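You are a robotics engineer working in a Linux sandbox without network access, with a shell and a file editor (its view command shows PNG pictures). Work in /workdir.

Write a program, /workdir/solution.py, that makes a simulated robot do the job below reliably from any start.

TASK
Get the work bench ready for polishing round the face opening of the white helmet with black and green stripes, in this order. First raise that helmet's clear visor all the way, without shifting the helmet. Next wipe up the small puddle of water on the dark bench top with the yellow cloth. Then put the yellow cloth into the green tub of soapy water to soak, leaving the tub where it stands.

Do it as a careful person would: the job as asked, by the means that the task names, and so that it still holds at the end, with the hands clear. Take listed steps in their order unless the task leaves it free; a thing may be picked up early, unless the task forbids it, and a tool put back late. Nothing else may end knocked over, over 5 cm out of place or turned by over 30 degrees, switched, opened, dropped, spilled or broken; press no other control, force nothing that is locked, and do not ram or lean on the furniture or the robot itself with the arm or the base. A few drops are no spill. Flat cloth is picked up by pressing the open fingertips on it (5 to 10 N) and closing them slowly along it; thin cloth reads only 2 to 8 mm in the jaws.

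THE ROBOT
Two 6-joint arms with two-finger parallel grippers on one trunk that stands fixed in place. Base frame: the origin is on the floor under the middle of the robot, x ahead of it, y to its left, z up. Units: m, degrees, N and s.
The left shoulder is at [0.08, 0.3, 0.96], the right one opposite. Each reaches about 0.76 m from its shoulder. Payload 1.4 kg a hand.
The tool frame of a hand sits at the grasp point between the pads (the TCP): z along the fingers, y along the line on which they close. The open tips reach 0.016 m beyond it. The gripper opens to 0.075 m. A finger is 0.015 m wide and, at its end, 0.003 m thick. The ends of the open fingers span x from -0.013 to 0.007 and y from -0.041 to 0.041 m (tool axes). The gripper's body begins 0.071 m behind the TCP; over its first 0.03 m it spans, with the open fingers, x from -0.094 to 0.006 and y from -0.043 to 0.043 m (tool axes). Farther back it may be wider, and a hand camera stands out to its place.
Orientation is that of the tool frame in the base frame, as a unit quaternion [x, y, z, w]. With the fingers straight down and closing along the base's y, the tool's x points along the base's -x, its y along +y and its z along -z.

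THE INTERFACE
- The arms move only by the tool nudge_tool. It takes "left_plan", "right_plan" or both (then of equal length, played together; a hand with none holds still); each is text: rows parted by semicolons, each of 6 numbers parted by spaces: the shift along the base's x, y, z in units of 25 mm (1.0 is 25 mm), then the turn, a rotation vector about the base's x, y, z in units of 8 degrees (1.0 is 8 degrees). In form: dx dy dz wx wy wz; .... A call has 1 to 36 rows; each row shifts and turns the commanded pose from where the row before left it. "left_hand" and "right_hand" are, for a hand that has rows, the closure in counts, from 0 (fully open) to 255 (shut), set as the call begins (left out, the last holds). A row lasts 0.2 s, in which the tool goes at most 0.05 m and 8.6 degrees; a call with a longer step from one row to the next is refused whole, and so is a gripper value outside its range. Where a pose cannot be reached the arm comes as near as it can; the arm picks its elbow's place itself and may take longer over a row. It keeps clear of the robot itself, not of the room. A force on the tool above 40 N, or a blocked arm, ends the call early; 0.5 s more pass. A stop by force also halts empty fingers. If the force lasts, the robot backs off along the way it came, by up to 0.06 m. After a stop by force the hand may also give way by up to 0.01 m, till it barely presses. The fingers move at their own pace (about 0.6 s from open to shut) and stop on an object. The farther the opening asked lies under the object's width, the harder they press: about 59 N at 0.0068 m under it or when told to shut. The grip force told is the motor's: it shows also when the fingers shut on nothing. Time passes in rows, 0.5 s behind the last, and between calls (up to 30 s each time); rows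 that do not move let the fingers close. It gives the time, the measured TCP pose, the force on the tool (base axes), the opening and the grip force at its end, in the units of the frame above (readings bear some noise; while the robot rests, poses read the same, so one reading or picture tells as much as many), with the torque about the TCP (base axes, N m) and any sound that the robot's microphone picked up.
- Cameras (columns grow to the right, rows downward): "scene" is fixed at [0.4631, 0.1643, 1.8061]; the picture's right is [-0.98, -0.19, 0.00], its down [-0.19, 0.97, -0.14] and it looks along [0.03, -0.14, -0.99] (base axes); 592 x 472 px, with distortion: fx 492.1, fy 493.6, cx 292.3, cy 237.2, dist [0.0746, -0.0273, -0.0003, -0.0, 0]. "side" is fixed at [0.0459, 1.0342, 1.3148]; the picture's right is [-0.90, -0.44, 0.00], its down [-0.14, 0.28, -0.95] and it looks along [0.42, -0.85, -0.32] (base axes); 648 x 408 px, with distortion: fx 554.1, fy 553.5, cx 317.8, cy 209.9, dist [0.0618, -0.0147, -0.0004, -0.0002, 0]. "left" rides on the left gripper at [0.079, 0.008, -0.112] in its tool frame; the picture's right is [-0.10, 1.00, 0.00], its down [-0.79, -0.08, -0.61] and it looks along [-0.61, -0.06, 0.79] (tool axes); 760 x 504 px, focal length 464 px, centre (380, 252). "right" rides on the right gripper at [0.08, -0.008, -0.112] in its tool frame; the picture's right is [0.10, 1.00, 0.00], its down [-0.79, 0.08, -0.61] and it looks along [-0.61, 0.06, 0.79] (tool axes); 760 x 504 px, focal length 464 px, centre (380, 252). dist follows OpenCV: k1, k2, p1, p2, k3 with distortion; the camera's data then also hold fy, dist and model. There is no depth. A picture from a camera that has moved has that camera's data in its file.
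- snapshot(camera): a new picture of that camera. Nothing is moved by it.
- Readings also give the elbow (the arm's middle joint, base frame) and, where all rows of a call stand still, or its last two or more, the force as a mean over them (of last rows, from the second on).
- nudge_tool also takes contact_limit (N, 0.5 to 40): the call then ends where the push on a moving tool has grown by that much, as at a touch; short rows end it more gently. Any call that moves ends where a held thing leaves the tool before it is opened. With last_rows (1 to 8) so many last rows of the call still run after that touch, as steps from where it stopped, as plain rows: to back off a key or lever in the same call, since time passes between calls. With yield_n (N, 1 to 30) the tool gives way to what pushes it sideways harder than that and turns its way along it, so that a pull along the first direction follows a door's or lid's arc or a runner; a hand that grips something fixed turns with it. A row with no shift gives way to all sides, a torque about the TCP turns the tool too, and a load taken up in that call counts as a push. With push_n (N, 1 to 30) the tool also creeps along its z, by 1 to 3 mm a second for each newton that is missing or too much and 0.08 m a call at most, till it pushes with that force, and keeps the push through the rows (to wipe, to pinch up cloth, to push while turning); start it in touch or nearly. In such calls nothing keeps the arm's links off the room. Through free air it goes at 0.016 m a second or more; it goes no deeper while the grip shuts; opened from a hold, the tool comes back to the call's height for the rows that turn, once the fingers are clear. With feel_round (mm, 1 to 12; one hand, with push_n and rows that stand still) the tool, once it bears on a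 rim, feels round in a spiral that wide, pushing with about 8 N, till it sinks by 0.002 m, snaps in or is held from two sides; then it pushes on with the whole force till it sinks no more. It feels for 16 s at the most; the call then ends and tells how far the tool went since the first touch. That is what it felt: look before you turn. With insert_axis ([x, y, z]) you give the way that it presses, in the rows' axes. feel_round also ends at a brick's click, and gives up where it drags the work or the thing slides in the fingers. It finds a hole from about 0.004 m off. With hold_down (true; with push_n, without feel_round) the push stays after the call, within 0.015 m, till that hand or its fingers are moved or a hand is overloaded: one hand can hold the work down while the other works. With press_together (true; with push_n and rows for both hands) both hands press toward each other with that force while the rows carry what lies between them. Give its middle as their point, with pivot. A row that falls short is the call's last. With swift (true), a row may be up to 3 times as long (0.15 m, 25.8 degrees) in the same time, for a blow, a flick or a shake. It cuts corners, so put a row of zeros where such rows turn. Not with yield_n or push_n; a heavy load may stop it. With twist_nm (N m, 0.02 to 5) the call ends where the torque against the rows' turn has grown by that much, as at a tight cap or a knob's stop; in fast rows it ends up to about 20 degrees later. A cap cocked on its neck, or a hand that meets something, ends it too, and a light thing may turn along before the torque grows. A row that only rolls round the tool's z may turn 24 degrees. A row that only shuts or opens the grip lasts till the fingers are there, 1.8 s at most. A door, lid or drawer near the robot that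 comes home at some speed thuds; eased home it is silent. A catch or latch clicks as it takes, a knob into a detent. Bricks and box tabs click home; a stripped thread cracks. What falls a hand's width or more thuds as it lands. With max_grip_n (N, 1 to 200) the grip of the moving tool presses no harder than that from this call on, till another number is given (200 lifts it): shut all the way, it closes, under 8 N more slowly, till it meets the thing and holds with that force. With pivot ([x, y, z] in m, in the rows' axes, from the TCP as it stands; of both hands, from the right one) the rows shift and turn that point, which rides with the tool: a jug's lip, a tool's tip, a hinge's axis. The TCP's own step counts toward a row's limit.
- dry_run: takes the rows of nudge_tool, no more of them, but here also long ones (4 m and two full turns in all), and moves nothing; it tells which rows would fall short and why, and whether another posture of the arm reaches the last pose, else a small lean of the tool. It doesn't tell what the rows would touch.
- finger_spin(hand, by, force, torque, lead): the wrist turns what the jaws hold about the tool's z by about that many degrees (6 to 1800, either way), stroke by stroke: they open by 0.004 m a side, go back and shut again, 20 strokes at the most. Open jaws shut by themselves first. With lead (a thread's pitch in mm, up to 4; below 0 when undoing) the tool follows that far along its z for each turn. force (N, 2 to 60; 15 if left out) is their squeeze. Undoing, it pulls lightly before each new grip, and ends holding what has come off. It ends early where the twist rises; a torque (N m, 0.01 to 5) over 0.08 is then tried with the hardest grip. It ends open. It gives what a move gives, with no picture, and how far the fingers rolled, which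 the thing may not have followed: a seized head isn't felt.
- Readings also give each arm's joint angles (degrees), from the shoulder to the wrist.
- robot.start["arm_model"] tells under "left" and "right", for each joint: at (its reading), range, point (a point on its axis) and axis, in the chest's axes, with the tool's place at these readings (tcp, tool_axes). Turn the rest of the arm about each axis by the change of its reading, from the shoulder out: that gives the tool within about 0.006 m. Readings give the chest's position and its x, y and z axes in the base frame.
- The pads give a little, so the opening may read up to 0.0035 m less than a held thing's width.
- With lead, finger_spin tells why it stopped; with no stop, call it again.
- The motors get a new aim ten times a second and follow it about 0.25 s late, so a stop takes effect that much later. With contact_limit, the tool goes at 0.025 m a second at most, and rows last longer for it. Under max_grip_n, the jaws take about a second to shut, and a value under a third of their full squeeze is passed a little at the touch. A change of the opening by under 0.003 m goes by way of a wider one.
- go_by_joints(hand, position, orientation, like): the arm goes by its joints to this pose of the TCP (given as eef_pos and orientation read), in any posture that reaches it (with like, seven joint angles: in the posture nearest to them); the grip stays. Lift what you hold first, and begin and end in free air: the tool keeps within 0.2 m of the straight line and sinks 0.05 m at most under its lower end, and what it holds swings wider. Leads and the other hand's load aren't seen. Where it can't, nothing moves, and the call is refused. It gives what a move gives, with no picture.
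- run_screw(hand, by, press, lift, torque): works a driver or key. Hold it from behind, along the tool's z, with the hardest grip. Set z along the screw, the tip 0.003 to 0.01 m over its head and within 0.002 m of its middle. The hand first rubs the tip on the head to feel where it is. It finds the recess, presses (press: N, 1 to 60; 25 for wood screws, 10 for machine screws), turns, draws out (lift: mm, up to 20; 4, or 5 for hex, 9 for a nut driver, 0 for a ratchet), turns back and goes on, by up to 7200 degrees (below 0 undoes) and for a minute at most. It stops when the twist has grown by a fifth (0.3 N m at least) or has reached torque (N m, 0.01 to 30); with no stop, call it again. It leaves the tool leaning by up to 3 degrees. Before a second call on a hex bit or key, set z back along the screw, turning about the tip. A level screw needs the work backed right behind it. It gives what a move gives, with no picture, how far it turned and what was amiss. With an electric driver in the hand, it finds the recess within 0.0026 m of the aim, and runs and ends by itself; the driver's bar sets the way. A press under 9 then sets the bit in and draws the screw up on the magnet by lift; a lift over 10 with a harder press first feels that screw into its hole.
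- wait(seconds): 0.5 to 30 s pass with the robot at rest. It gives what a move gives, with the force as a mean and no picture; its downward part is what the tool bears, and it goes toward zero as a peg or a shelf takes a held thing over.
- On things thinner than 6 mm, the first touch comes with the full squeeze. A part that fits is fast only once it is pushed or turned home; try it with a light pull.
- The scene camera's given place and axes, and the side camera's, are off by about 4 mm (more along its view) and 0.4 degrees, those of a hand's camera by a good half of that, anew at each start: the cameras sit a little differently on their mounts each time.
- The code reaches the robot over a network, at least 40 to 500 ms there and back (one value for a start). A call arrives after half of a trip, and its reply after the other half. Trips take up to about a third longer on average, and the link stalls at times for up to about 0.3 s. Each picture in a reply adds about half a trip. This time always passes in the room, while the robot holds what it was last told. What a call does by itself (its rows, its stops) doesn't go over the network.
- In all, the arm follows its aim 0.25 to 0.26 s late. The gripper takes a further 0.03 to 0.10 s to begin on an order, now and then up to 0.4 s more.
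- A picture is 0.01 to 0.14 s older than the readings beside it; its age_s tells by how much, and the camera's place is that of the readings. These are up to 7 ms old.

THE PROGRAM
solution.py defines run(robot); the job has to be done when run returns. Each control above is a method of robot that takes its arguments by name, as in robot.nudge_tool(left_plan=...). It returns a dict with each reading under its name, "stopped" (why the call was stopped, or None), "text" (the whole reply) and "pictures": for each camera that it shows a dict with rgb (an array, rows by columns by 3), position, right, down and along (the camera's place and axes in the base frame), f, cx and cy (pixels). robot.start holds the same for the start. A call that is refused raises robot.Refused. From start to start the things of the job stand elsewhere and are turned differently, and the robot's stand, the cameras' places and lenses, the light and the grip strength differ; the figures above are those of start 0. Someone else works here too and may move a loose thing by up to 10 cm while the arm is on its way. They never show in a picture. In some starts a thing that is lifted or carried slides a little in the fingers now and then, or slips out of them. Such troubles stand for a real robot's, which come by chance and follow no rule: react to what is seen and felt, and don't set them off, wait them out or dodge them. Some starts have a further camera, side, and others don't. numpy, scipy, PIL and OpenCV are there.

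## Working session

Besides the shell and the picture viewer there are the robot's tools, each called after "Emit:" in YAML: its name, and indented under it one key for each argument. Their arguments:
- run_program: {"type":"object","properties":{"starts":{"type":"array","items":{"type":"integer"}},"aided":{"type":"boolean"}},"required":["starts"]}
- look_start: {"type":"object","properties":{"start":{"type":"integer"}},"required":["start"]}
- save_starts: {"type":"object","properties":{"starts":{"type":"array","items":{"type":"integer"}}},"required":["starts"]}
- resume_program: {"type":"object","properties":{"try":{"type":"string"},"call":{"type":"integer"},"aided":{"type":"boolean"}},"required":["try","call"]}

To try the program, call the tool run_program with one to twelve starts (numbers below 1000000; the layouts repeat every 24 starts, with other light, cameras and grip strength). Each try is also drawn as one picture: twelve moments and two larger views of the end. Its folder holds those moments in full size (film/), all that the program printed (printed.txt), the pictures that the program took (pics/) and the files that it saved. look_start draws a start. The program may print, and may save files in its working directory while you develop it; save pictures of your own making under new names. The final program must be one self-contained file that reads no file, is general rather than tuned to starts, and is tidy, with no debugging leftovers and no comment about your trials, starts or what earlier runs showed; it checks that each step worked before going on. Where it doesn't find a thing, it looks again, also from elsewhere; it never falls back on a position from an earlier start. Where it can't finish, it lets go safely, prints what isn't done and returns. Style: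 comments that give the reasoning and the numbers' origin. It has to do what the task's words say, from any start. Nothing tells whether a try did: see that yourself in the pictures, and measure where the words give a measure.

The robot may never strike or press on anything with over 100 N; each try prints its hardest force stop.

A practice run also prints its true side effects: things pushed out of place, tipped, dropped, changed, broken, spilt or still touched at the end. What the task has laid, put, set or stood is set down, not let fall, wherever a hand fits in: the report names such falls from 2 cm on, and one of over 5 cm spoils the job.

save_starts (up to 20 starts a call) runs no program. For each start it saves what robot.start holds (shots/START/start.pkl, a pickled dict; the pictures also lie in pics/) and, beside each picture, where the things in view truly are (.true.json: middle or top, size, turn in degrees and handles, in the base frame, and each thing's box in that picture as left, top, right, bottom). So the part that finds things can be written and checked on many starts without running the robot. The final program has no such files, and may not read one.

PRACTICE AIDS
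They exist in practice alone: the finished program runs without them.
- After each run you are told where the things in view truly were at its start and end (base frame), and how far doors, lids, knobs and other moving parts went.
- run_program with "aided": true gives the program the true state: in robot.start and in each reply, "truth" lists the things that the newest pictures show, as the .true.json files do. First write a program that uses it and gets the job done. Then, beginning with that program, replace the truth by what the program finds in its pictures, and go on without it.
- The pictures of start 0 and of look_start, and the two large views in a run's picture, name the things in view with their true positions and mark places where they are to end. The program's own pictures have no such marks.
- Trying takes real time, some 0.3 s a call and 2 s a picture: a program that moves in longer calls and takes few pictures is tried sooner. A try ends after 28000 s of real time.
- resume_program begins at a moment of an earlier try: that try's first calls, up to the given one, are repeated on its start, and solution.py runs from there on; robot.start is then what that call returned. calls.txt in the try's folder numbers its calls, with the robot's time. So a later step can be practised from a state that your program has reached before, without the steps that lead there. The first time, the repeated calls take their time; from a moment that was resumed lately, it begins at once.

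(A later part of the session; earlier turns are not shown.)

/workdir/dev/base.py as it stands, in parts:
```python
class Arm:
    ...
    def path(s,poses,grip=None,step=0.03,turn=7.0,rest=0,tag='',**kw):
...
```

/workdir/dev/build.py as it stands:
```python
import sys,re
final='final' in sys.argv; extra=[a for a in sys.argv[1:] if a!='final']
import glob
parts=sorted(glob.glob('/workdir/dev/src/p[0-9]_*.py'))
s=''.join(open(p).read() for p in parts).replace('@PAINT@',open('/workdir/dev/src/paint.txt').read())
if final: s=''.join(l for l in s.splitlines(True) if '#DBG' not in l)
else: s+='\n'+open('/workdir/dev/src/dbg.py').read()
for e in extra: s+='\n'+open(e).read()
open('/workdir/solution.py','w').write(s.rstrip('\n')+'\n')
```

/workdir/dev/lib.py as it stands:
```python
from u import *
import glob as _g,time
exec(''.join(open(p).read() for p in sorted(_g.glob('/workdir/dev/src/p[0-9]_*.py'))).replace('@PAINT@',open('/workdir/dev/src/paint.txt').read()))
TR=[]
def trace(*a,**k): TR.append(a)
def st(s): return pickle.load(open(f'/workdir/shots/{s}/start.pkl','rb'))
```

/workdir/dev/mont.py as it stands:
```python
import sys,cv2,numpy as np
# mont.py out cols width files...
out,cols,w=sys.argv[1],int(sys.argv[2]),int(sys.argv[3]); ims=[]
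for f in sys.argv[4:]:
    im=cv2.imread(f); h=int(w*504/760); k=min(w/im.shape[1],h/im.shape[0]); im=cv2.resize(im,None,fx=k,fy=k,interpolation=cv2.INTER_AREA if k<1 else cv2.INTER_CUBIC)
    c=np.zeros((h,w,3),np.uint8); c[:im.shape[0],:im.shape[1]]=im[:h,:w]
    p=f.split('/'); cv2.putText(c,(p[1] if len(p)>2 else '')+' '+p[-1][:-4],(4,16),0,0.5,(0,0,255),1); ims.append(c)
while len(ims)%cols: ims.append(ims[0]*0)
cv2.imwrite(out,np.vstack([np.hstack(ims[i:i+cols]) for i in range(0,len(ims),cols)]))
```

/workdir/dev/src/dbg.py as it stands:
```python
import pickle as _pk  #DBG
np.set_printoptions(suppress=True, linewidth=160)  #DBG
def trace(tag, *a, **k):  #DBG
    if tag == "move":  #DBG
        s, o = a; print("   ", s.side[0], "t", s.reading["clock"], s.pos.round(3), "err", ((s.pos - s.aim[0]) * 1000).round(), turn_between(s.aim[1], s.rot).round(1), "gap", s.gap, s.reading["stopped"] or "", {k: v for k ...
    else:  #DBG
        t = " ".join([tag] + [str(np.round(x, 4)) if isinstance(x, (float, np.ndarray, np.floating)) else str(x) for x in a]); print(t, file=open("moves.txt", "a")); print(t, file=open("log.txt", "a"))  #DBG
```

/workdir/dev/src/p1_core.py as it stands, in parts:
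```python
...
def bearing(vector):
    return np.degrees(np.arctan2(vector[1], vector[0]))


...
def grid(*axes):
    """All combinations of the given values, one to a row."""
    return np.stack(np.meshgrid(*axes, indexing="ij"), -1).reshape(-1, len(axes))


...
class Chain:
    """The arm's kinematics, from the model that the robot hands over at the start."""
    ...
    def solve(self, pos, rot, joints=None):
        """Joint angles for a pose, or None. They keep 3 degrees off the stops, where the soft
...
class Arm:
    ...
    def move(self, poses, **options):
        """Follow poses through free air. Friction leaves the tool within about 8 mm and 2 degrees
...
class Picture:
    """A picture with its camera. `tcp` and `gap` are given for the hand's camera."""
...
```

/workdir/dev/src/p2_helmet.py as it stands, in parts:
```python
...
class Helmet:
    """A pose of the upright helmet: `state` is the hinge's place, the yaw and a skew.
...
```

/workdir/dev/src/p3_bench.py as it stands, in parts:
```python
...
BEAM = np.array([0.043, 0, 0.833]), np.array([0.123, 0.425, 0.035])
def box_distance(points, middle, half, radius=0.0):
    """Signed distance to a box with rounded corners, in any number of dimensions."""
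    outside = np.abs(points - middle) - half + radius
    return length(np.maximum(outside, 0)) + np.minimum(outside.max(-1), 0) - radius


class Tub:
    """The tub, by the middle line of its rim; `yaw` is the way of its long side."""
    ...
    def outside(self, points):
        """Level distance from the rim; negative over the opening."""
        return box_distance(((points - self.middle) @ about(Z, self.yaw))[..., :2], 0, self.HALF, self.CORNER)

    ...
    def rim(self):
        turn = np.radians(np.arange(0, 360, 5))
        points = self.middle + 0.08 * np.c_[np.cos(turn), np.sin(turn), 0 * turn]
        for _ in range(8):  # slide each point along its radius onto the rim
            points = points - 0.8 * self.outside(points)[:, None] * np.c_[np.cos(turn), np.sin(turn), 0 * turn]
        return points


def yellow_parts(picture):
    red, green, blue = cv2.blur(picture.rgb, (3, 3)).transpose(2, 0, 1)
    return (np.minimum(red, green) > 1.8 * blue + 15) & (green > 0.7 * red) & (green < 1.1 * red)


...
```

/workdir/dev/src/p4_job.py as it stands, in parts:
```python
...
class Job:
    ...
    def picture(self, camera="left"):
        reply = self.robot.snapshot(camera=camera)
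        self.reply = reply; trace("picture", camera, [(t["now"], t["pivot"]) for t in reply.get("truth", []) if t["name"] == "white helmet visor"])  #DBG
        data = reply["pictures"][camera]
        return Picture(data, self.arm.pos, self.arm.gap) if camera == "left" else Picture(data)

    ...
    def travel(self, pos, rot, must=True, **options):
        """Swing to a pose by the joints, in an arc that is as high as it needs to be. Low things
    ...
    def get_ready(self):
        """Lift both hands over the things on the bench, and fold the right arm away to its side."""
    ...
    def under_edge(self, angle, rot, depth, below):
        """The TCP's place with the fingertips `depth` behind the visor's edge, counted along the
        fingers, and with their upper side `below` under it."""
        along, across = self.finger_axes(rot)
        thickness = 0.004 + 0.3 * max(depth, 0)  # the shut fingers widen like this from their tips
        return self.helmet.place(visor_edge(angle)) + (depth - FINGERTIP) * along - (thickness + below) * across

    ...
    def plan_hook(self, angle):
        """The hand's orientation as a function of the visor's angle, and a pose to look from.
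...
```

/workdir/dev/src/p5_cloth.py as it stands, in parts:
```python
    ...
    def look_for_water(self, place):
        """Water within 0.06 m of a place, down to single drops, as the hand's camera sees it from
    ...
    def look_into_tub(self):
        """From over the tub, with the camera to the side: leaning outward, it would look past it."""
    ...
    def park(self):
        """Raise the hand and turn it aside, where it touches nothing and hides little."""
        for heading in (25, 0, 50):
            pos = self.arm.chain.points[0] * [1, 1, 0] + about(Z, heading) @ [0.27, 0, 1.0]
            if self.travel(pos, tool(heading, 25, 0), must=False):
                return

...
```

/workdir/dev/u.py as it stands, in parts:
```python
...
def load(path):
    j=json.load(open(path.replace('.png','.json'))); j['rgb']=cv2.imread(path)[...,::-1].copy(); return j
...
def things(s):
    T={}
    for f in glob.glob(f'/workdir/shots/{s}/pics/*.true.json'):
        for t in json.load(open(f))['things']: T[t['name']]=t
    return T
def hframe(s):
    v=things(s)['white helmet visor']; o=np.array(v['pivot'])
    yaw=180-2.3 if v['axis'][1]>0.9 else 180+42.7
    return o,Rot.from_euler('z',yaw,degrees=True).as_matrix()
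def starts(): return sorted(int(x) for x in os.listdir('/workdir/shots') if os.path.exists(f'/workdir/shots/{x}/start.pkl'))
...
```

```bash
cd /workdir/dev && cat > mock.py <<'E'
import lib
from lib import *
class Mock:
    class Refused(Exception): pass
    def __init__(s,S):
        s.start=S; s.r=dict(S); s.r['stopped']=None; s.ch={k:Chain(S,k) for k in('left','right')}
        s.cmd={k:(np.array(S[k+'_eef_pos']),Rot.from_quat(S[k+'_orientation']).as_matrix()) for k in s.ch}; s.t=0; s.short=0
    def nudge_tool(s,**k):
        side='left' if 'left_plan' in k else 'right'; c=s.ch[side]; p,R=s.cmd[side]; q=np.array(s.r[side+'_joint angles']); s.r=dict(s.r)
        for row in k[side+'_plan'].split(';'):
            v=np.array(row.split(),float); p2=p+v[:3]*.025; R2=Rot.from_rotvec(v[3:]*8,degrees=True).as_matrix()@R
            if 'push_n' in k: p2[2]=.768
            j=c.solve(p2,R2,q[c.used]); s.t+=.2
            if j is None: s.short+=1; break
            p,R=p2,R2; q[c.used]=j
        s.t+=.6; s.cmd[side]=p,R; s.r[side+'_eef_pos']=p; s.r[side+'_orientation']=Rot.from_matrix(R).as_quat(); s.r[side+'_joint angles']=q
        if side+'_hand' in k: s.r[side+'_finger_gap']=max(.003,.075*(1-k[side+'_hand']/255))
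        return s.r
def go(s,seed):
    rng=np.random.default_rng(seed); S=st(s); T=things(s); o,R=hframe(s); pd=o+R@[.469,.031,-.126]
    def off():
        a=rng.uniform(0,6.28); return (seed>0)*rng.uniform(.04,.1)*np.array([np.cos(a),np.sin(a),0])
    m=Mock(S); j=Job(m); j.picture=lambda *a:None
    j.helmet=Helmet(np.r_[o,bearing(R[:,0]),0,0,0]); t=T['green tub']
    while 1:
        j.tub=Tub(np.array(t['centre'])+off(),t['yaw']+90)
        if j.tub.outside(pd[None])[0]>.06 and box_distance(j.tub.rim(),*BEAM).min()>.015 or seed==0: break
    while 1:
        cl=np.array(T['yellow polishing cloth']['centre'])+off()+grid(np.arange(-.075,.075,.003),np.arange(-.045,.045,.003),[0.])@R.T
        if box_distance(cl+.08*Z,*BEAM).min()>0.0 or seed==0: break
    j.cloth=cl; lib.find_cloth=lambda p:cl; lib.find_tub=lambda p,n=None:j.tub; lib.find_water=lambda *a:None
    out=[]; 
    def step(name,f):
        TR.clear(); t0=time.time(); m.short=0
        f(); out.append('%s %.1fs %s%s'%(name,time.time()-t0,[int(a[1]*1000) for a in TR if a[0]=='roomiest' and len(a)>1],' SHORT%d'%m.short if m.short else ''))
    try:
        j.get_ready(); step('look',lambda:j.look_for_water(pd))
        hook,look=j.plan_hook(20); j.travel(*look); j.visor=75; r=hook(75); j.arm.move([(j.under_edge(75,r,-.05,.02),r)])
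        step('pick',j.pick_cloth); j.water=pd,.026; step('wipe',j.wipe); step('soak',j.soak); step('end',lambda:(j.look_into_tub(),j.park()))
    except Unfinished as e: out.append('!!! %s'%e)
    print(s,seed,*out,'t%.0f'%m.t,flush=True)
for seed in map(int,sys.argv[1].split(',')):
    for s in (list(map(int,sys.argv[2].split(','))) if len(sys.argv)>2 else starts()): go(s,seed*100+s if seed else 0)
E
export OMP_NUM_THREADS=1; timeout 550 python mock.py 0
```

```text
0 0 look 0.3s [40] pick 0.7s [40, 40] wipe 2.4s [40, 40] soak 6.7s [40, 17] end 0.7s [40] t74
1 0 look 0.4s [40] pick 0.8s [40, 40] wipe 2.2s [29, 40] soak 2.5s [40, 14] end 0.2s [40] t71
2 0 look 0.6s [40] pick 0.7s [40, 40] wipe 2.6s [40, 40] soak 5.0s [40, 21] end 0.4s [40] t72
3 0 look 0.4s [40] pick 0.6s [40, 40] wipe 2.6s [21, 40] soak 4.4s [40, 12] end 0.5s [40] t69
5 0 look 0.5s [40] pick 0.7s [40, 40] wipe 2.5s [40, 40] soak 3.5s [40, 16] end 0.5s [40] t73
6 0 look 0.4s [40] pick 0.7s [40, 40] wipe 2.3s [29, 40] soak 2.9s [40, 17] end 0.3s [40] t79
7 0 look 0.2s [40] pick 0.8s [40, 40] wipe 2.4s [40, 40] soak 5.3s [40, 14] end 0.6s [40] t73
8 0 look 0.5s [40] pick 0.7s [40, 40] wipe 2.0s [40, 40] soak 5.9s [40, 12] end 0.8s [40] t75
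9 0 look 0.3s [40] pick 0.6s [40, 40] wipe 2.2s [40, 40] soak 6.4s [40, 15] end 0.7s [40] t71
10 0 look 0.2s [40] pick 0.7s [40, 40] wipe 2.1s [40, 40] soak 4.5s [40, 11] end 0.5s [40] t68
11 0 look 0.3s [40] pick 0.6s [40, 40] wipe 2.2s [40, 40] soak 5.8s [40, 21] end 0.8s [40] t76
12 0 look 0.9s [40] pick 0.6s [40, 40] wipe 2.9s [40, 40] soak 6.6s [40, 11] end 0.8s [40] t78
13 0 look 0.2s [40] pick 0.5s [40, 40] wipe 1.4s [40, 40] soak 1.9s [40, 9] end 0.3s [40] t67
14 0 look 0.2s [40] pick 0.4s [40, 40] wipe 1.5s [40, 40] soak 4.2s [40, 11] end 0.5s [40] t77
15 0 look 0.4s [40] pick 0.5s [40, 40] wipe 2.5s [40, 40] soak 4.8s [40, 20] end 0.4s [40] t76
17 0 look 0.3s [40] pick 0.7s [40, 40] wipe 3.0s [40, 40] soak 4.9s [40, 12] end 0.7s [40] t74
18 0 look 0.3s [40] pick 0.6s [40, 40] wipe 2.1s [39, 40] soak 2.8s [40, 17] end 0.4s [40] t73
19 0 look 0.5s [40] pick 0.7s [40, 40] wipe 2.4s [40, 40] soak 3.3s [40, 15] end 0.3s [40] t73
20 0 look 1.0s [40] pick 0.7s [40, 40] wipe 2.9s [29, 40] soak 3.4s [40, 13] end 0.4s [40] t77
21 0 look 1.0s [40] pick 0.7s [40, 40] wipe 2.6s [35, 40] soak 5.5s [40, 18] end 0.7s [40] t78
```

```bash
cd /workdir/dev && python - <<'E'
s=open('src/p4_job.py').read()
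i=s.index('        self.reply = reply; trace("picture"'); j=s.index('\n',i)
s=s[:i]+'''        trace("picture", camera, self.arm.pos, [(t["name"][:5], t.get("now") or t["centre"]) for t in reply.get("truth", []) if t["name"] in ("white helmet visor", "green tub", "yellow polishing cloth")])  #DBG'''+s[j:]
open('src/p4_job.py','w').write(s)
E
python build.py; (OMP_NUM_THREADS=1 timeout 1500 python mock.py 1,2,3 > /tmp/mock1.txt 2>&1 &)
```

```text
(no output)
```

Emit:
run_program:
  starts: [0,1,10]
  aided: true

```text
start 0: the program ran to its end; ended at 177 s after 98 calls; force stops 0; side effects: none; picture: runs/011_start0/film.png
truly, at the start (base frame, m): white helmet visor middle [0.794, 0.165, 0.887], turned to 19.8 degrees (shut 0.0, open 75.0); yellow polishing cloth middle [0.513, 0.293, 0.753]; green tub middle [0.475, -0.095, 0.814], turned -67.0 degrees; grey helmet visor middle [0.638, 0.543, 0.86], turned to -0.0 degrees (shut 0.0, open 75.0); orange applicator sponge middle [0.662, 0.108, 0.762]; paper cup middle [0.747, 0.349, 0.781], turned -68.0 degrees; grey buffing cloth middle [0.717, -0.154, 0.759]; chin strap ring middle [0.701, 0.495, 0.755], turned -90.0 degrees; tissue scrap middle [0.774, 0.392, 0.754]; black and yellow helmet middle [0.478, -0.409, 0.483], turned 180.0 degrees; matt black helmet middle [0.67, -0.627, 0.764], turned 0.0 degrees; grey helmet middle [0.638, 0.629, 0.879], turned 0.0 degrees; black and yellow helmet visor middle [0.478, -0.315, 0.453], turned to -0.0 degrees (shut 0.0, open 75.0)
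truly, at the end (base frame, m): white helmet visor middle [0.849, 0.162, 0.971], turned to 74.8 degrees (shut 0.0, open 75.0); yellow polishing cloth middle [0.472, -0.099, 0.781]; green tub middle [0.475, -0.095, 0.814], turned -67.0 degrees; grey helmet visor middle [0.638, 0.543, 0.86], turned to -0.0 degrees (shut 0.0, open 75.0); grey helmet right vent slider middle [0.584, 0.731, 0.957], slid to -0.0 (shut 0.0, open 0.009); grey helmet middle [0.638, 0.629, 0.879], turned 0.0 degrees
truly, parts that move: white helmet visor turns from 0 (shut) to 75 (open) degrees: 19.8 at the start, 19.8 to 74.8 on the way, 74.8 at the end; grey helmet visor turns from 0 (shut) to 75 (open) degrees: -0 at the start, -0 to -0 on the way, -0 at the end; black and yellow helmet visor turns from 0 (shut) to 75 (open) degrees: -0 at the start, -0 to -0 on the way, -0 at the end; white helmet left vent slider slides from 0 (shut) to 9 (open) mm: -0 at the start, -0 to -0 on the way, -0 at the end; spray button slides from 0 (shut) to 5 (open) mm: -0 at the start, -0 to -0 on the way, -0 at the end; grey helmet right vent slider slides from 0 (shut) to 9 (open) mm: -0 at the start, -0 to -0 on the way, -0 at the end
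All done.

start 1: the program ran to its end; ended at 122 s after 79 calls; force stops 0; side effects: none; picture: runs/011_start1/film.png
truly, at the start (base frame, m): white helmet visor middle [0.48, 0.642, 0.887], turned to 19.8 degrees (shut 0.0, open 75.0); yellow polishing cloth middle [0.191, 0.535, 0.753]; green tub middle [0.305, 0.107, 0.814], turned 94.0 degrees; paper cup middle [0.317, 0.74, 0.781], turned -23.0 degrees; grey helmet visor middle [0.103, 0.8, 0.86], turned to -0.0 degrees (shut 0.0, open 75.0); chin strap ring middle [0.181, 0.811, 0.755], turned -45.0 degrees; tissue scrap middle [0.305, 0.789, 0.754]; orange applicator sponge middle [0.427, 0.509, 0.762]; grey helmet middle [0.042, 0.86, 0.879], turned 45.0 degrees; grey work mat middle [0.508, 0.731, 0.751]; red helmet chin strap middle [0.211, 0.962, 0.761]; white helmet right chin strap middle [0.542, 0.753, 0.768]; white helmet middle [0.56, 0.716, 0.881], turned -47.0 degrees; white helmet right vent slider middle [0.554, 0.792, 0.996], slid to -0.0 (shut 0.0, open 0.009); red helmet visor middle [0.268, 1.044, 0.935], turned to 39.6 degrees (shut 0.0, open 75.0)
truly, at the end (base frame, m): white helmet visor middle [0.521, 0.68, 0.971], turned to 74.8 degrees (shut 0.0, open 75.0); yellow polishing cloth middle [0.288, 0.114, 0.778]; green tub middle [0.305, 0.107, 0.814], turned 94.0 degrees; orange applicator sponge middle [0.427, 0.509, 0.762]; paper cup middle [0.317, 0.74, 0.781], turned -23.0 degrees; grey buffing cloth middle [0.651, 0.363, 0.759]; yellow glue pack middle [0.724, 0.451, 0.881], turned -43.0 degrees; white helmet middle [0.56, 0.716, 0.881], turned -48.0 degrees; white helmet left vent slider middle [0.636, 0.703, 0.996], slid to -0.0 (shut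 0.0, open 0.009)
truly, parts that move: white helmet visor turns from 0 (shut) to 75 (open) degrees: 19.8 at the start, 19.8 to 74.8 on the way, 74.8 at the end; grey helmet visor turns from 0 (shut) to 75 (open) degrees: -0 at the start, -0 to -0 on the way, -0 at the end; white helmet right vent slider slides from 0 (shut) to 9 (open) mm: -0 at the start, -0 to -0 on the way, -0 at the end; red helmet visor turns from 0 (shut) to 75 (open) degrees: 39.6 at the start, 39.6 to 39.6 on the way, 39.6 at the end; white helmet left vent slider slides from 0 (shut) to 9 (open) mm: -0 at the start, -0 to -0 on the way, -0 at the end; spray button slides from 0 (shut) to 5 (open) mm: -0 at the start, -0 to -0 on the way, -0 at the end
All done.

start 10: the program ran to its end; ended at 153 s after 91 calls; force stops 0; side effects: none; picture: runs/011_start10/film.png
truly, at the start (base frame, m): white helmet visor middle [0.744, 0.115, 0.887], turned to 19.8 degrees (shut 0.0, open 75.0); yellow polishing cloth middle [0.463, 0.243, 0.753]; green tub middle [0.422, -0.054, 0.814], turned -73.0 degrees; grey helmet visor middle [0.588, 0.493, 0.86], turned to -0.0 degrees (shut 0.0, open 75.0); grey buffing cloth middle [0.667, -0.204, 0.759]; paper cup middle [0.697, 0.299, 0.781], turned -68.0 degrees; chin strap ring middle [0.651, 0.445, 0.755], turned -90.0 degrees; orange applicator sponge middle [0.612, 0.058, 0.762]; grey helmet middle [0.588, 0.579, 0.879], turned 0.0 degrees; yellow glue pack middle [0.781, -0.192, 0.881], turned -88.0 degrees; grey helmet right vent slider middle [0.534, 0.681, 0.957], slid to -0.0 (shut 0.0, open 0.009); yellow oil bottle cap middle [0.809, -0.244, 0.883], turned -90.0 degrees; yellow oil bottle middle [0.809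, -0.243, 0.821], turned -90.0 degrees; black and yellow helmet middle [0.428, -0.459, 0.483], turned 180.0 degrees; matt black helmet middle [0.62, -0.677, 0.764], turned 0.0 degrees; cotton swab middle [0.793, -0.142, 0.789], turned -92.0 degrees
truly, at the end (base frame, m): white helmet visor middle [0.8, 0.112, 0.971], turned to 75.0 degrees (shut 0.0, open 75.0); yellow polishing cloth middle [0.425, -0.044, 0.773]; green tub middle [0.422, -0.054, 0.814], turned -73.0 degrees; grey helmet visor middle [0.588, 0.493, 0.86], turned to -0.0 degrees (shut 0.0, open 75.0); grey helmet middle [0.588, 0.579, 0.879], turned 0.0 degrees; grey helmet right vent slider middle [0.534, 0.681, 0.957], slid to -0.0 (shut 0.0, open 0.009); chin strap ring middle [0.651, 0.445, 0.755], turned -90.0 degrees; grey helmet left vent slider middle [0.642, 0.681, 0.957], slid to -0.0 (shut 0.0, open 0.009)
truly, parts that move: white helmet visor turns from 0 (shut) to 75 (open) degrees: 19.8 at the start, 19.8 to 75 on the way, 75 at the end; grey helmet visor turns from 0 (shut) to 75 (open) degrees: -0 at the start, -0 to -0 on the way, -0 at the end; grey helmet right vent slider slides from 0 (shut) to 9 (open) mm: -0 at the start, -0 to -0 on the way, -0 at the end; white helmet right vent slider slides from 0 (shut) to 9 (open) mm: -0 at the start, -0 to -0 on the way, -0 at the end; white helmet left vent slider slides from 0 (shut) to 9 (open) mm: -0 at the start, -0 to -0 on the way, -0 at the end; spray button slides from 0 (shut) to 5 (open) mm: -0 at the start, -0 to -0 on the way, -0 at the end; grey helmet left vent slider slides from 0 (shut) to 9 (open) mm: -0 at the start, -0 to -0 on the way, -0 at the end
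All done.
```

```bash
cd /workdir/runs; grep -v -E '^(  helmet|  visor|lift|find_helmet|picture left.*white|hook)' 011_start0/moves.txt | cut -c1-210 | awk '/visor after/{p=1} p||/water|survey|tub|yellow/' | head -120
```

```text
tub 0.8471 [ 0.47   -0.0975  0.878 ] 24
yellow 0.0114 1.7676 [ 0.47   -0.3609  0.758 ]
yellow 0.0038 2.3383 [ 0.8607 -0.1883  0.758 ]
yellow 0.0114 0.0668 [0.52   0.2932 0.758 ]
  water? 2.4179 [0.4237 0.1485 0.75  ] 0.0258 0.1619 0.1767 0.057
  water? 0.8945 [0.4305 0.1333 0.75  ] 0.0173 0.0582 0.1722 0.0551
  water? 1.5088 [0.4428 0.4301 0.75  ] 0.0127 0.171 0.248 0.1034
  water? 0.7431 [0.6108 0.1131 0.75  ] 0.0137 0.0562 0.0648 0.0656
  water? 2.249 [0.4252 0.1466 0.75  ] 0.0257 0.1621 0.1727 0.0621
  water? 3.0605 [0.4079 0.1488 0.75  ] 0.0021 0.1925 0.2854 0.0529
  water? 2.1812 [0.4129 0.159  0.75  ] 0.002 0.1491 0.2168 0.0584
  water? 2.4752 [0.4169 0.1637 0.75  ] 0.002 0.1467 0.2534 0.0493
  water? 3.9275 [0.4284 0.1672 0.75  ] 0.002 0.1399 0.1881 0.0256
  water? 3.1685 [0.4364 0.1673 0.75  ] 0.0018 0.1135 0.1621 0.0258
  water? 2.7821 [0.4334 0.135  0.75  ] 0.026 0.3111 0.3792 0.1018
  water? 2.174 [0.4319 0.1388 0.75  ] 0.0263 0.3066 0.3928 0.131
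water [0.4237 0.1485 0.75  ] [0.4334 0.135  0.75  ] 0.026
survey [  0.8973   0.1611   0.8725 177.9412   0.       0.       0.    ] [ 0.47   -0.0975  0.878 ] [0.52   0.2926 0.758 ] [0.4285 0.1417 0.75  ] 0.026
visor after 76.0
roomiest 0.04 0.0012 [-3.6116 59.1689 64.8019 56.0277 89.9963 55.4765]
travel [0.5098 0.2754 0.865 ] 8
    l t 70.0 [0.509 0.274 0.877] err [-1. -1. 12.] [-0.6 -1.6 -0.2] gap 0.0747  {'left_hand': 0} 
    l t 71.1 [0.507 0.276 0.864] err [-2.  1. -1.] [-0.3  0.5 -0.1] gap 0.0747  {'left_hand': 0} 
yellow 0.0121 1.2387 [0.5031 0.2893 0.758 ]
cloth [0.52   0.2926 0.758 ] False
picture scene [0.5074 0.276  0.8644] [('white', 74.8), ('yello', [0.513, 0.293, 0.753]), ('green', [0.475, -0.095, 0.814])]
yellow 0.0114 1.7513 [ 0.47   -0.3609  0.758 ]
yellow 0.0039 2.3267 [ 0.8608 -0.1883  0.758 ]
yellow 0.0054 0.2056 [0.4738 0.2818 0.758 ]
roomiest 0.04 0.0037 [-2.4712 48.9359 84.6002 46.463  89.9963 55.0062]
travel [0.4633 0.2648 0.865 ] 0
    l t 74.8 [0.462 0.269 0.857] err [-2.  4. -8.] [-0.2  1.4  0.4] gap 0.0747  {'left_hand': 0} 
    l t 75.8 [0.463 0.265 0.865] err [-0.  0.  0.] [ 0.3  0.  -0.3] gap 0.0747  {'left_hand': 0} 
yellow 0.0107 1.0559 [0.4973 0.2858 0.758 ]
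cloth [0.4741 0.2817 0.758 ] False
picture scene [0.4631 0.2649 0.865 ] [('white', 74.8), ('yello', [0.513, 0.293, 0.753]), ('green', [0.475, -0.095, 0.814])]
yellow 0.0114 1.8219 [ 0.4701 -0.3609  0.758 ]
yellow 0.0039 2.3348 [ 0.8607 -0.1883  0.758 ]
yellow 0.0024 0.2288 [0.5636 0.2702 0.758 ]
yellow 0.0008 1.1042 [0.4637 0.2603 0.758 ]
roomiest 0.04 0.0216 [  7.5297  76.1705  30.9844  72.8493  89.999  -55.8579]
travel [0.555 0.288 0.865] 0
    l t 83.6 [0.555 0.289 0.874] err [-0.  1.  9.] [-0.6 -0.6  0.1] gap 0.0747  {'left_hand': 0} 
yellow 0.0088 1.1864 [0.5149 0.2813 0.758 ]
cloth [0.564  0.2701 0.758 ] False
picture scene [0.555  0.289  0.8738] [('white', 74.8), ('yello', [0.513, 0.293, 0.753]), ('green', [0.475, -0.095, 0.814])]
yellow 0.0114 1.8257 [ 0.4701 -0.3609  0.758 ]
yellow 0.0039 2.324 [ 0.8607 -0.1882  0.758 ]
yellow 0.0004 1.5263 [0.4558 0.2585 0.758 ]
picture side [0.555  0.289  0.8738] [('white', 74.8), ('yello', [0.513, 0.293, 0.753]), ('green', [0.475, -0.095, 0.814])]
yellow 0.0156 0.0197 [0.5122 0.3008 0.758 ]
roomiest 0.04 0.0009 [  4.0017  60.425   62.3395  57.2344  89.9987 -41.3429]
travel [0.502  0.3114 0.865 ] 0
    l t 87.7 [0.502 0.309 0.864] err [-0. -2. -1.] [-0.6  0.5 -0.9] gap 0.0747  {'left_hand': 0} 
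yellow 0.0127 0.5501 [0.5009 0.297  0.758 ]
cloth [0.5161 0.2972 0.758 ] [0.5123 0.2916 0.758 ]
roomiest 0.04 0.0014 [-3.5494 57.2113 68.6264 54.1609 89.9963 55.4029]
    l t 92.9 [0.515 0.29  0.801] err [ 3. -2. 11.] [ 0.4 -1.5 -0.8] gap 0.0747   
    l t 93.9 [0.509 0.292 0.788] err [-3.  0. -2.] [0.2 0.5 0.1] gap 0.0747   
yellow 0.0103 0.0075 [0.4975 0.2903 0.758 ]
cloth low [0.5093 0.2917 0.7878] [0.5085 0.2961 0.758 ]
    l t 97.0 [0.512 0.292 0.769] err [ -0.   0. -21.] [0.2 0.1 0.1] gap 0.0747  {'push_n': 7} 
    l t 98.4 [0.514 0.292 0.768] err [  1.   0. -22.] [-0.1 -0.2  0.3] gap 0.0746  {'push_n': 7} 
pressed [0.5137 0.2918 0.7683]
    l t 103.1 [0.515 0.291 0.768] err [  3.  -1. -22.] [-0.7 -0.8  0.4] gap 0.0032  {'push_n': 7, 'max_grip_n': 45, 'left_hand': 255} 
    l t 104.5 [0.508 0.29  0.77 ] err [ -4.  -1. -55.] [-0.7  1.   0.4] gap 0.0032   
    l t 106.2 [0.506 0.29  0.859] err [-2.  0. -6.] [ 0.1  0.8 -0.1] gap 0.0032   
pinched 0.0032
roomiest 0.04 0.0004 [18.3004 50.9145 80.812  48.2717 89.9961 70.0659]
travel [0.4285 0.1417 0.85  ] 0
    l t 110.4 [0.429 0.145 0.85 ] err [ 1.  3. -0.] [0.6 0.1 0.2] gap 0.0032   
    l t 112.0 [0.432 0.144 0.799] err [3. 2. 9.] [ 0.1 -1.   0.2] gap 0.0032   
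    l t 113.1 [0.429 0.143 0.789] err [ 0.  1. -1.] [0.5 0.1 0.2] gap 0.0032   
    l t 115.5 [0.428 0.142 0.77 ] err [ -0.   0. -21.] [0.4 0.  0.2] gap 0.0032  {'push_n': 3} 
    l t 116.9 [0.428 0.142 0.769] err [ -0.   0. -21.] [ 0.4 -0.1  0.2] gap 0.0032  {'push_n': 3} 
pressed [0.4282 0.142  0.7688]
    l t 123.4 [0.447 0.129 0.768] err [ 19. -13. -22.] [-3.1 -3.6  0.2] gap 0.0032  {'push_n': 3} 
    l t 124.8 [0.425 0.142 0.782] err [ -4.  -0. -43.] [0.2 1.1 0.4] gap 0.0032   
    l t 126.5 [0.422 0.142 0.863] err [-3.  0. -2.] [ 0.2  0.9 -0.1] gap 0.0032   
roomiest 0.04 0.0001 [ 16.9911  11.4154 119.1147  49.4688  89.996   68.7566]
travel [0.3174 0.1784 0.865 ] 0
    l t 129.3 [0.318 0.179 0.868] err [1. 0. 3.] [ 0.4  0.3 -0.1] gap 0.0032   
water [0.4285 0.1417 0.75  ]
roomiest 0.04 -0.0185 [42.953  45.5375 45.1401 59.3885 87.4693 95.6215]
travel [ 0.4476 -0.1306  0.998 ] 8
    l t 135.6 [ 0.448 -0.125  1.003] err [-0.  6.  5.] [ 0.9 -0.6 -0.4] gap 0.0032   
tub 0.658 [ 0.4725 -0.0925  0.878 ] 21
roomiest 0.0159 -0.0227 [ 46.191   63.0226  42.7662  50.2021  90.9521 -27.8595]
travel [ 0.4712 -0.095   0.998 ] 0
    l t 148.2 [ 0.472 -0.092  1.003] err [1. 3. 5.] [-0.9  0.   0.2] gap 0.0032   
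    l t 150.8 [ 0.472 -0.093  0.845] err [1. 2. 9.] [-0.8 -0.7 -0.1] gap 0.0032   
    l t 151.8 [ 0.473 -0.094  0.835] err [ 1.  1. -1.] [-0.1  0.  -0.1] gap 0.0032   
picture scene [ 0.4727 -0.0938  0.835 ] [('white', 74.8), ('yello', [0.478, -0.105, 0.819]), ('green', [0.475, -0.095, 0.814])]
    l t 155.2 [ 0.473 -0.095  0.836] err [ 1.  0. -0.] [-0.1  0.  -0.1] gap 0.0282  {'left_hand': 160} 
    l t 157.8 [ 0.47  -0.095  0.985] err [ -1.  -0. -13.] [ 0.8  1.  -0.6] gap 0.0282   
    l t 158.9 [ 0.472 -0.096  1.008] err [ 1. -1. 10.] [-0.6 -0.6 -0.2] gap 0.0282   
    l t 159.9 [ 0.471 -0.095  0.994] err [-0.  0. -4.] [0.3 0.2 0.2] gap 0.0282   
roomiest 0.04 -0.0166 [ 45.0164  45.3677  45.3924  59.3417  92.5361 -95.5998]
travel [ 0.5035 -0.0714  0.998 ] 0
    l t 164.3 [ 0.501 -0.073  0.989] err [-2. -2. -9.] [0.3 0.3 0.4] gap 0.0282   
    l t 166.2 [ 0.503 -0.072  1.   ] err [-0. -1.  2.] [-0.1 -0.4 -0.2] gap 0.0282   
travel [0.3048 0.414  1.    ] 0
    l t 174.9 [0.327 0.409 1.014] err [22. -5. 14.] [ 3.   1.  -8.9] gap 0.0282   
    l t 176.1 [0.307 0.416 1.008] err [3. 2. 8.] [ 0.8  0.7 -0.5] gap 0.0282   
picture scene [0.3074 0.4158 1.0075] [('white', 74.8), ('yello', [0.472, -0.099, 0.781]), ('green', [0.475, -0.095, 0.814])]
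picture side [0.3074 0.4158 1.0075] [('white', 74.8), ('yello', [0.472, -0.099, 0.781]), ('green', [0.475, -0.095, 0.814])]
yellow 0.0026 2.1607 [ 0.4811 -0.2873  0.758 ]
yellow 0.0003 2.7765 [ 0.4352 -0.1188  0.758 ]
yellow 0.0003 2.7826 [ 0.435  -0.1468  0.758 ]
tub 0.6319 [ 0.4662 -0.095   0.878 ] 24
yellow 0.0114 1.7468 [ 0.47   -0.3608  0.758 ]
yellow 0.0038 2.3466 [ 0.8608 -0.1882  0.758 ]
yellow 0.0006 3.4232 [ 0.4482 -0.1323  0.758 ]
tub 0.8602 [ 0.4687 -0.0975  0.878 ] 21
tub 0.3914 [ 0.4862 -0.1125  0.878 ] 27
```

View /workdir/runs/011_start0/film.png

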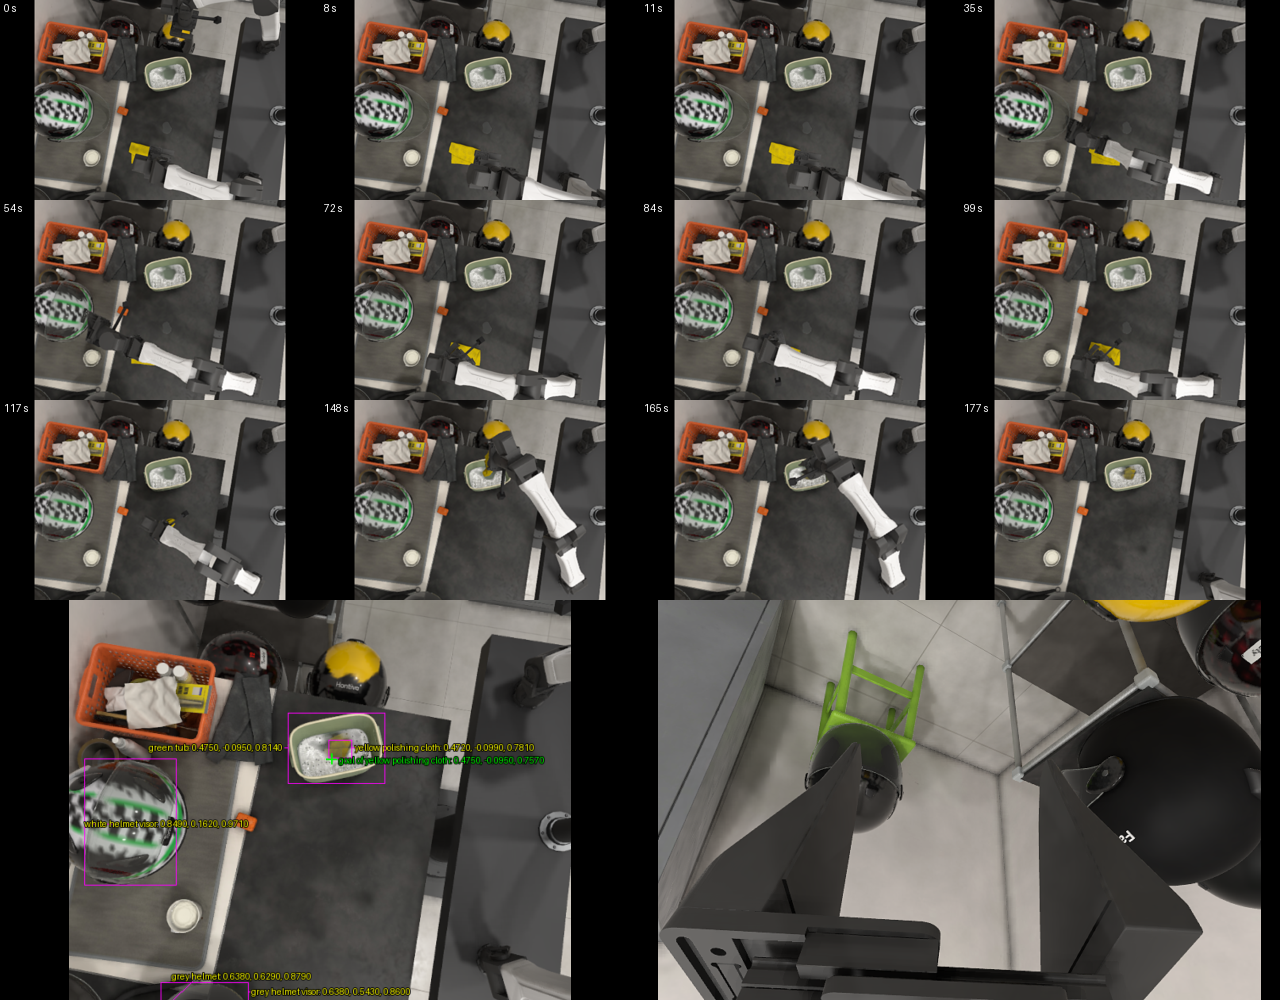

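```bash
cd /workdir/dev; cat /tmp/mock1.txt | grep -E '!!!|SHORT|Error' | cut -c1-220; wc -l /tmp/mock1.txt; for r in 0 1 10; do ls ../runs/011_start$r/pics/*left.png | tail -9 ; done > /tmp/l.txt; python mont.py z.png 6 330 $(cat /tmp/l.txt); for r in 1 10; do grep -E '^(cloth|yellow|water|tub|pinched|pressed|stray|visor after|roomiest)' ../runs/011_start$r/log.txt | cut -c1-100| awk '/visor after/{p=1} p' | grep -v -E 'yellow \S+ [2-9]' ; done
```

```text
2 102 look 0.5s [40] !!! the left arm does not get to [0.54 0.19 0.79] t22
12 112 look 1.0s [40] !!! the left arm does not get to [0.53 0.16 0.79] t22
19 119 look 0.6s [40] !!! the left arm does not get to [0.53 0.2  0.79] t21
21 121 look 1.1s [40] !!! the left arm does not get to [0.55 0.13 0.79] t21
0 200 look 0.3s [40] !!! the left arm does not get to [0.56 0.3  0.79] t21
2 202 look 0.6s [40] !!! the left arm does not get to [0.55 0.17 0.79] t21
3 203 look 0.6s [40] !!! the left arm does not get to [0.56 0.27 0.79] t21
5 205 look 1.0s [40] !!! the left arm does not get to [0.54 0.2  0.79] t21
19 219 look 0.5s [40] !!! the left arm does not get to [0.55 0.15 0.79] t23
2 302 look 0.5s [40] !!! the left arm does not get to [0.59 0.24 0.79] t21
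9 309 look 0.3s [40] !!! the left arm does not get to [0.59 0.29 0.79] t21
20 320 look 1.1s [40] !!! the left arm does not get to [0.54 0.27 0.79] t22
60 /tmp/mock1.txt
visor after 75.8
roomiest 0.04 0.0012 [-68.6021  25.2966 127.4832  27.2119  89.9939  52.68  ]
yellow 0.0127 0.0697 [0.1803 0.5508 0.758 ]
cloth [0.1916 0.54   0.758 ] [0.1815 0.5592 0.758 ]
roomiest 0.04 0.0009 [-70.4746  28.539  121.9515  29.5015  89.9936  39.4215]
yellow 0.0116 0.0649 [0.1777 0.5439 0.758 ]
cloth low [0.1831 0.5599 0.7943] [0.1805 0.5556 0.758 ]
pressed [0.1832 0.5611 0.7693]
pinched 0.0032
roomiest 0.0324 0.0151 [-17.2702  37.579  115.7742  49.6723  96.928   36.8867]
pressed [0.2246 0.3728 0.7673]
roomiest 0.04 0.0013 [ -2.552    5.9074 125.5671  48.5172  89.9938  50.1908]
water [0.2402 0.3754 0.75  ]
roomiest 0.04 -0.0199 [36.966   9.406  90.2988 80.2857 89.9949 92.1071]
tub 0.7551 [0.315 0.095 0.878] 9
roomiest 0.0153 -0.0227 [ 34.9192  22.7715 111.2676  45.9492  89.9936  41.6308]
roomiest 0.04 -0.0176 [37.5013 11.2884 88.0611 80.6426 89.9929 92.3101]
yellow 0.0014 0.4418 [0.3131 0.116  0.758 ]
yellow 0.007 1.7329 [ 0.5639 -0.0225  0.758 ]
tub 0.6496 [0.315 0.095 0.878] 9
yellow 0.0011 1.7665 [0.2968 0.1238 0.758 ]
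yellow 0.0147 1.7343 [ 0.6494 -0.0052  0.758 ]
tub 0.9254 [0.305 0.11  0.878] 3
tub 0.879 [0.295  0.1225 0.878 ] 6
visor after 76.4
roomiest 0.04 0.0009 [ 11.9317  48.0598  86.2686  45.667   90.0013 -40.8976]
yellow 0.0129 0.5007 [0.4526 0.2521 0.758 ]
cloth [0.4576 0.2453 0.758 ] [0.4622 0.2457 0.758 ]
roomiest 0.04 0.0009 [ 11.7514  48.9489  84.5737  46.4728  90.0014 -40.9398]
yellow 0.0116 0.1403 [0.4488 0.2517 0.758 ]
cloth low [0.4647 0.2465 0.7969] [0.4604 0.2434 0.758 ]
pressed [0.466  0.2465 0.7664]
pinched 0.0035
roomiest 0.0354 0.0169 [ 18.2964  44.6488 100.525   26.8635  67.2849  62.4654]
pressed [0.3835 0.0851 0.7745]
roomiest 0.04 0.0012 [ 25.7633   7.5305 123.7474  48.7181  90.0015  68.3302]
water [0.3822 0.0953 0.75  ] [0.3806 0.1149 0.75  ] 0.004
roomiest 0.0347 0.0006 [24.7373 44.7199 92.5947 42.6731 90.0037 54.7358]
pressed [0.3807 0.1162 0.7704]
roomiest 0.04 0.0001 [ 20.9699  10.767  119.9059  49.3233  90.0013  48.5367]
water [0.3822 0.0953 0.75  ]
roomiest 0.04 -0.0185 [43.548  38.8079 51.6128 71.6329 88.3118 94.7951]
tub 0.7645 [ 0.425 -0.07   0.878] 18
roomiest 0.0117 -0.0245 [40.7686 63.6931 40.0456 70.2673 89.5594 55.7916]
roomiest 0.04 -0.0182 [43.9806 42.0983 45.9916 73.9873 88.3452 94.8891]
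tub 0.6824 [ 0.4237 -0.0688  0.878 ] 21
yellow 0.0145 1.5584 [ 0.3807 -0.4492  0.758 ]
tub 0.8946 [ 0.4162 -0.0538  0.878 ] 18
tub 0.6553 [ 0.4362 -0.0888  0.878 ] 21
```

View /workdir/dev/z.png

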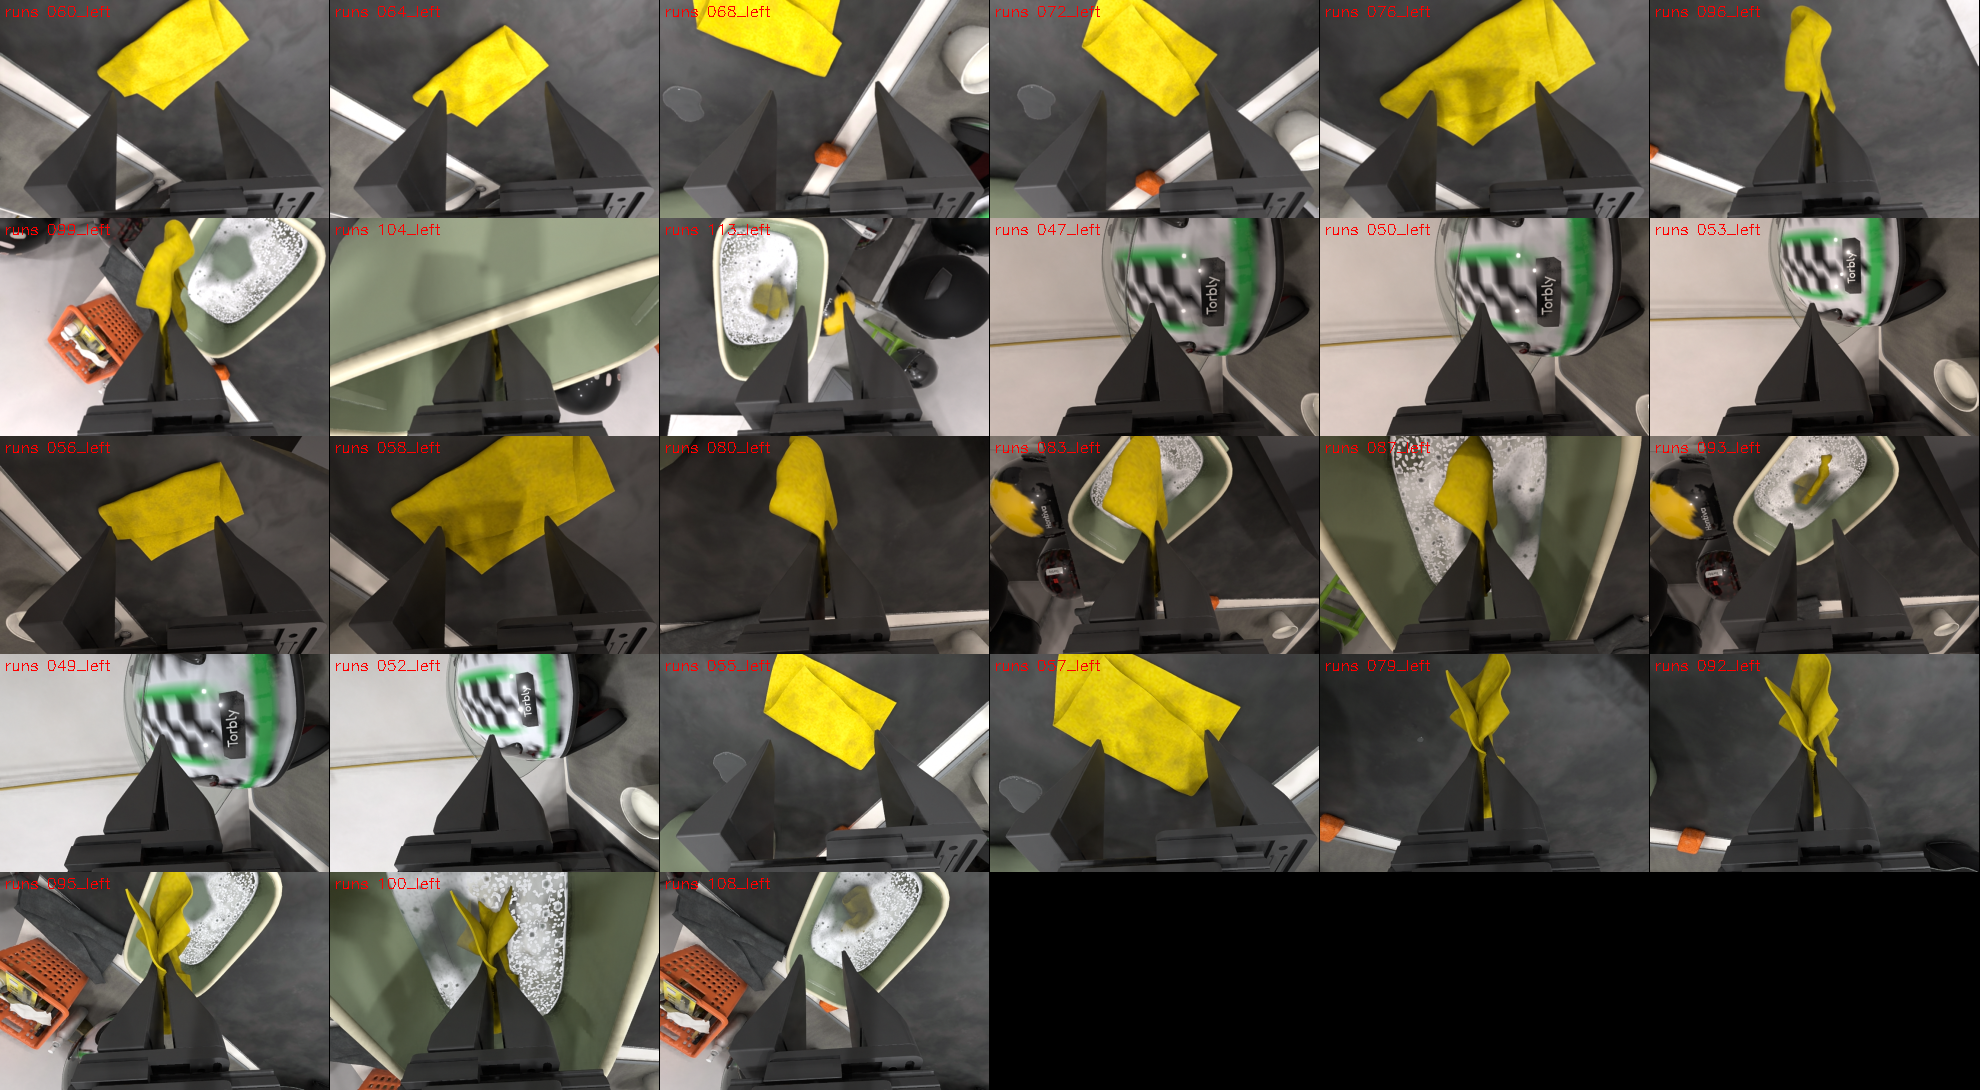

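```bash
cd /workdir/dev && python - <<'E'
from lib import *
import collections
rows=collections.defaultdict(list)
files=glob.glob('/workdir/shots/*/pics/000_*.png')+glob.glob('/workdir/runs/011_*/pics/*_left.png')
for f in files:
    d=load(f); p=Picture(d); labels,_=ndimage.label(ndimage.binary_closing(yellow_parts(p),iterations=2))
    tj=f.replace('.png','.true.json'); T=json.load(open(tj))['things'] if os.path.exists(tj) else []
    for l in 1+np.flatnonzero(np.bincount(labels.ravel())[1:]>250):
        part=labels==l; r,g,b=np.median(p.rgb[part],0); v,u=np.argwhere(part).mean(0)
        names=[t['name'] for t in T if 'yellow' in t['name'] and 'visor' not in t['name'] and t['box'][0]-5<u<t['box'][2]+5 and t['box'][1]-5<v<t['box'][3]+5]
        n='yellow polishing cloth' if 'yellow polishing cloth' in names else (names[0] if names else ('run' if 'runs' in f else 'other'))
        rows[n,f.split('_')[-1][:-4]].append((g/r,b/r,r))
for k,v in sorted(rows.items()):
    v=np.array(v); print(k,len(v),'g/r',np.percentile(v[:,0],[0,50,100]).round(2),'b/r',np.percentile(v[:,1],[0,50,90,100]).round(2),'r',np.percentile(v[:,2],[0,100]).round())
E
```

```text
Traceback (most recent call last):
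  File "<stdin>", line 10, in <module>
KeyError: 'box'
```

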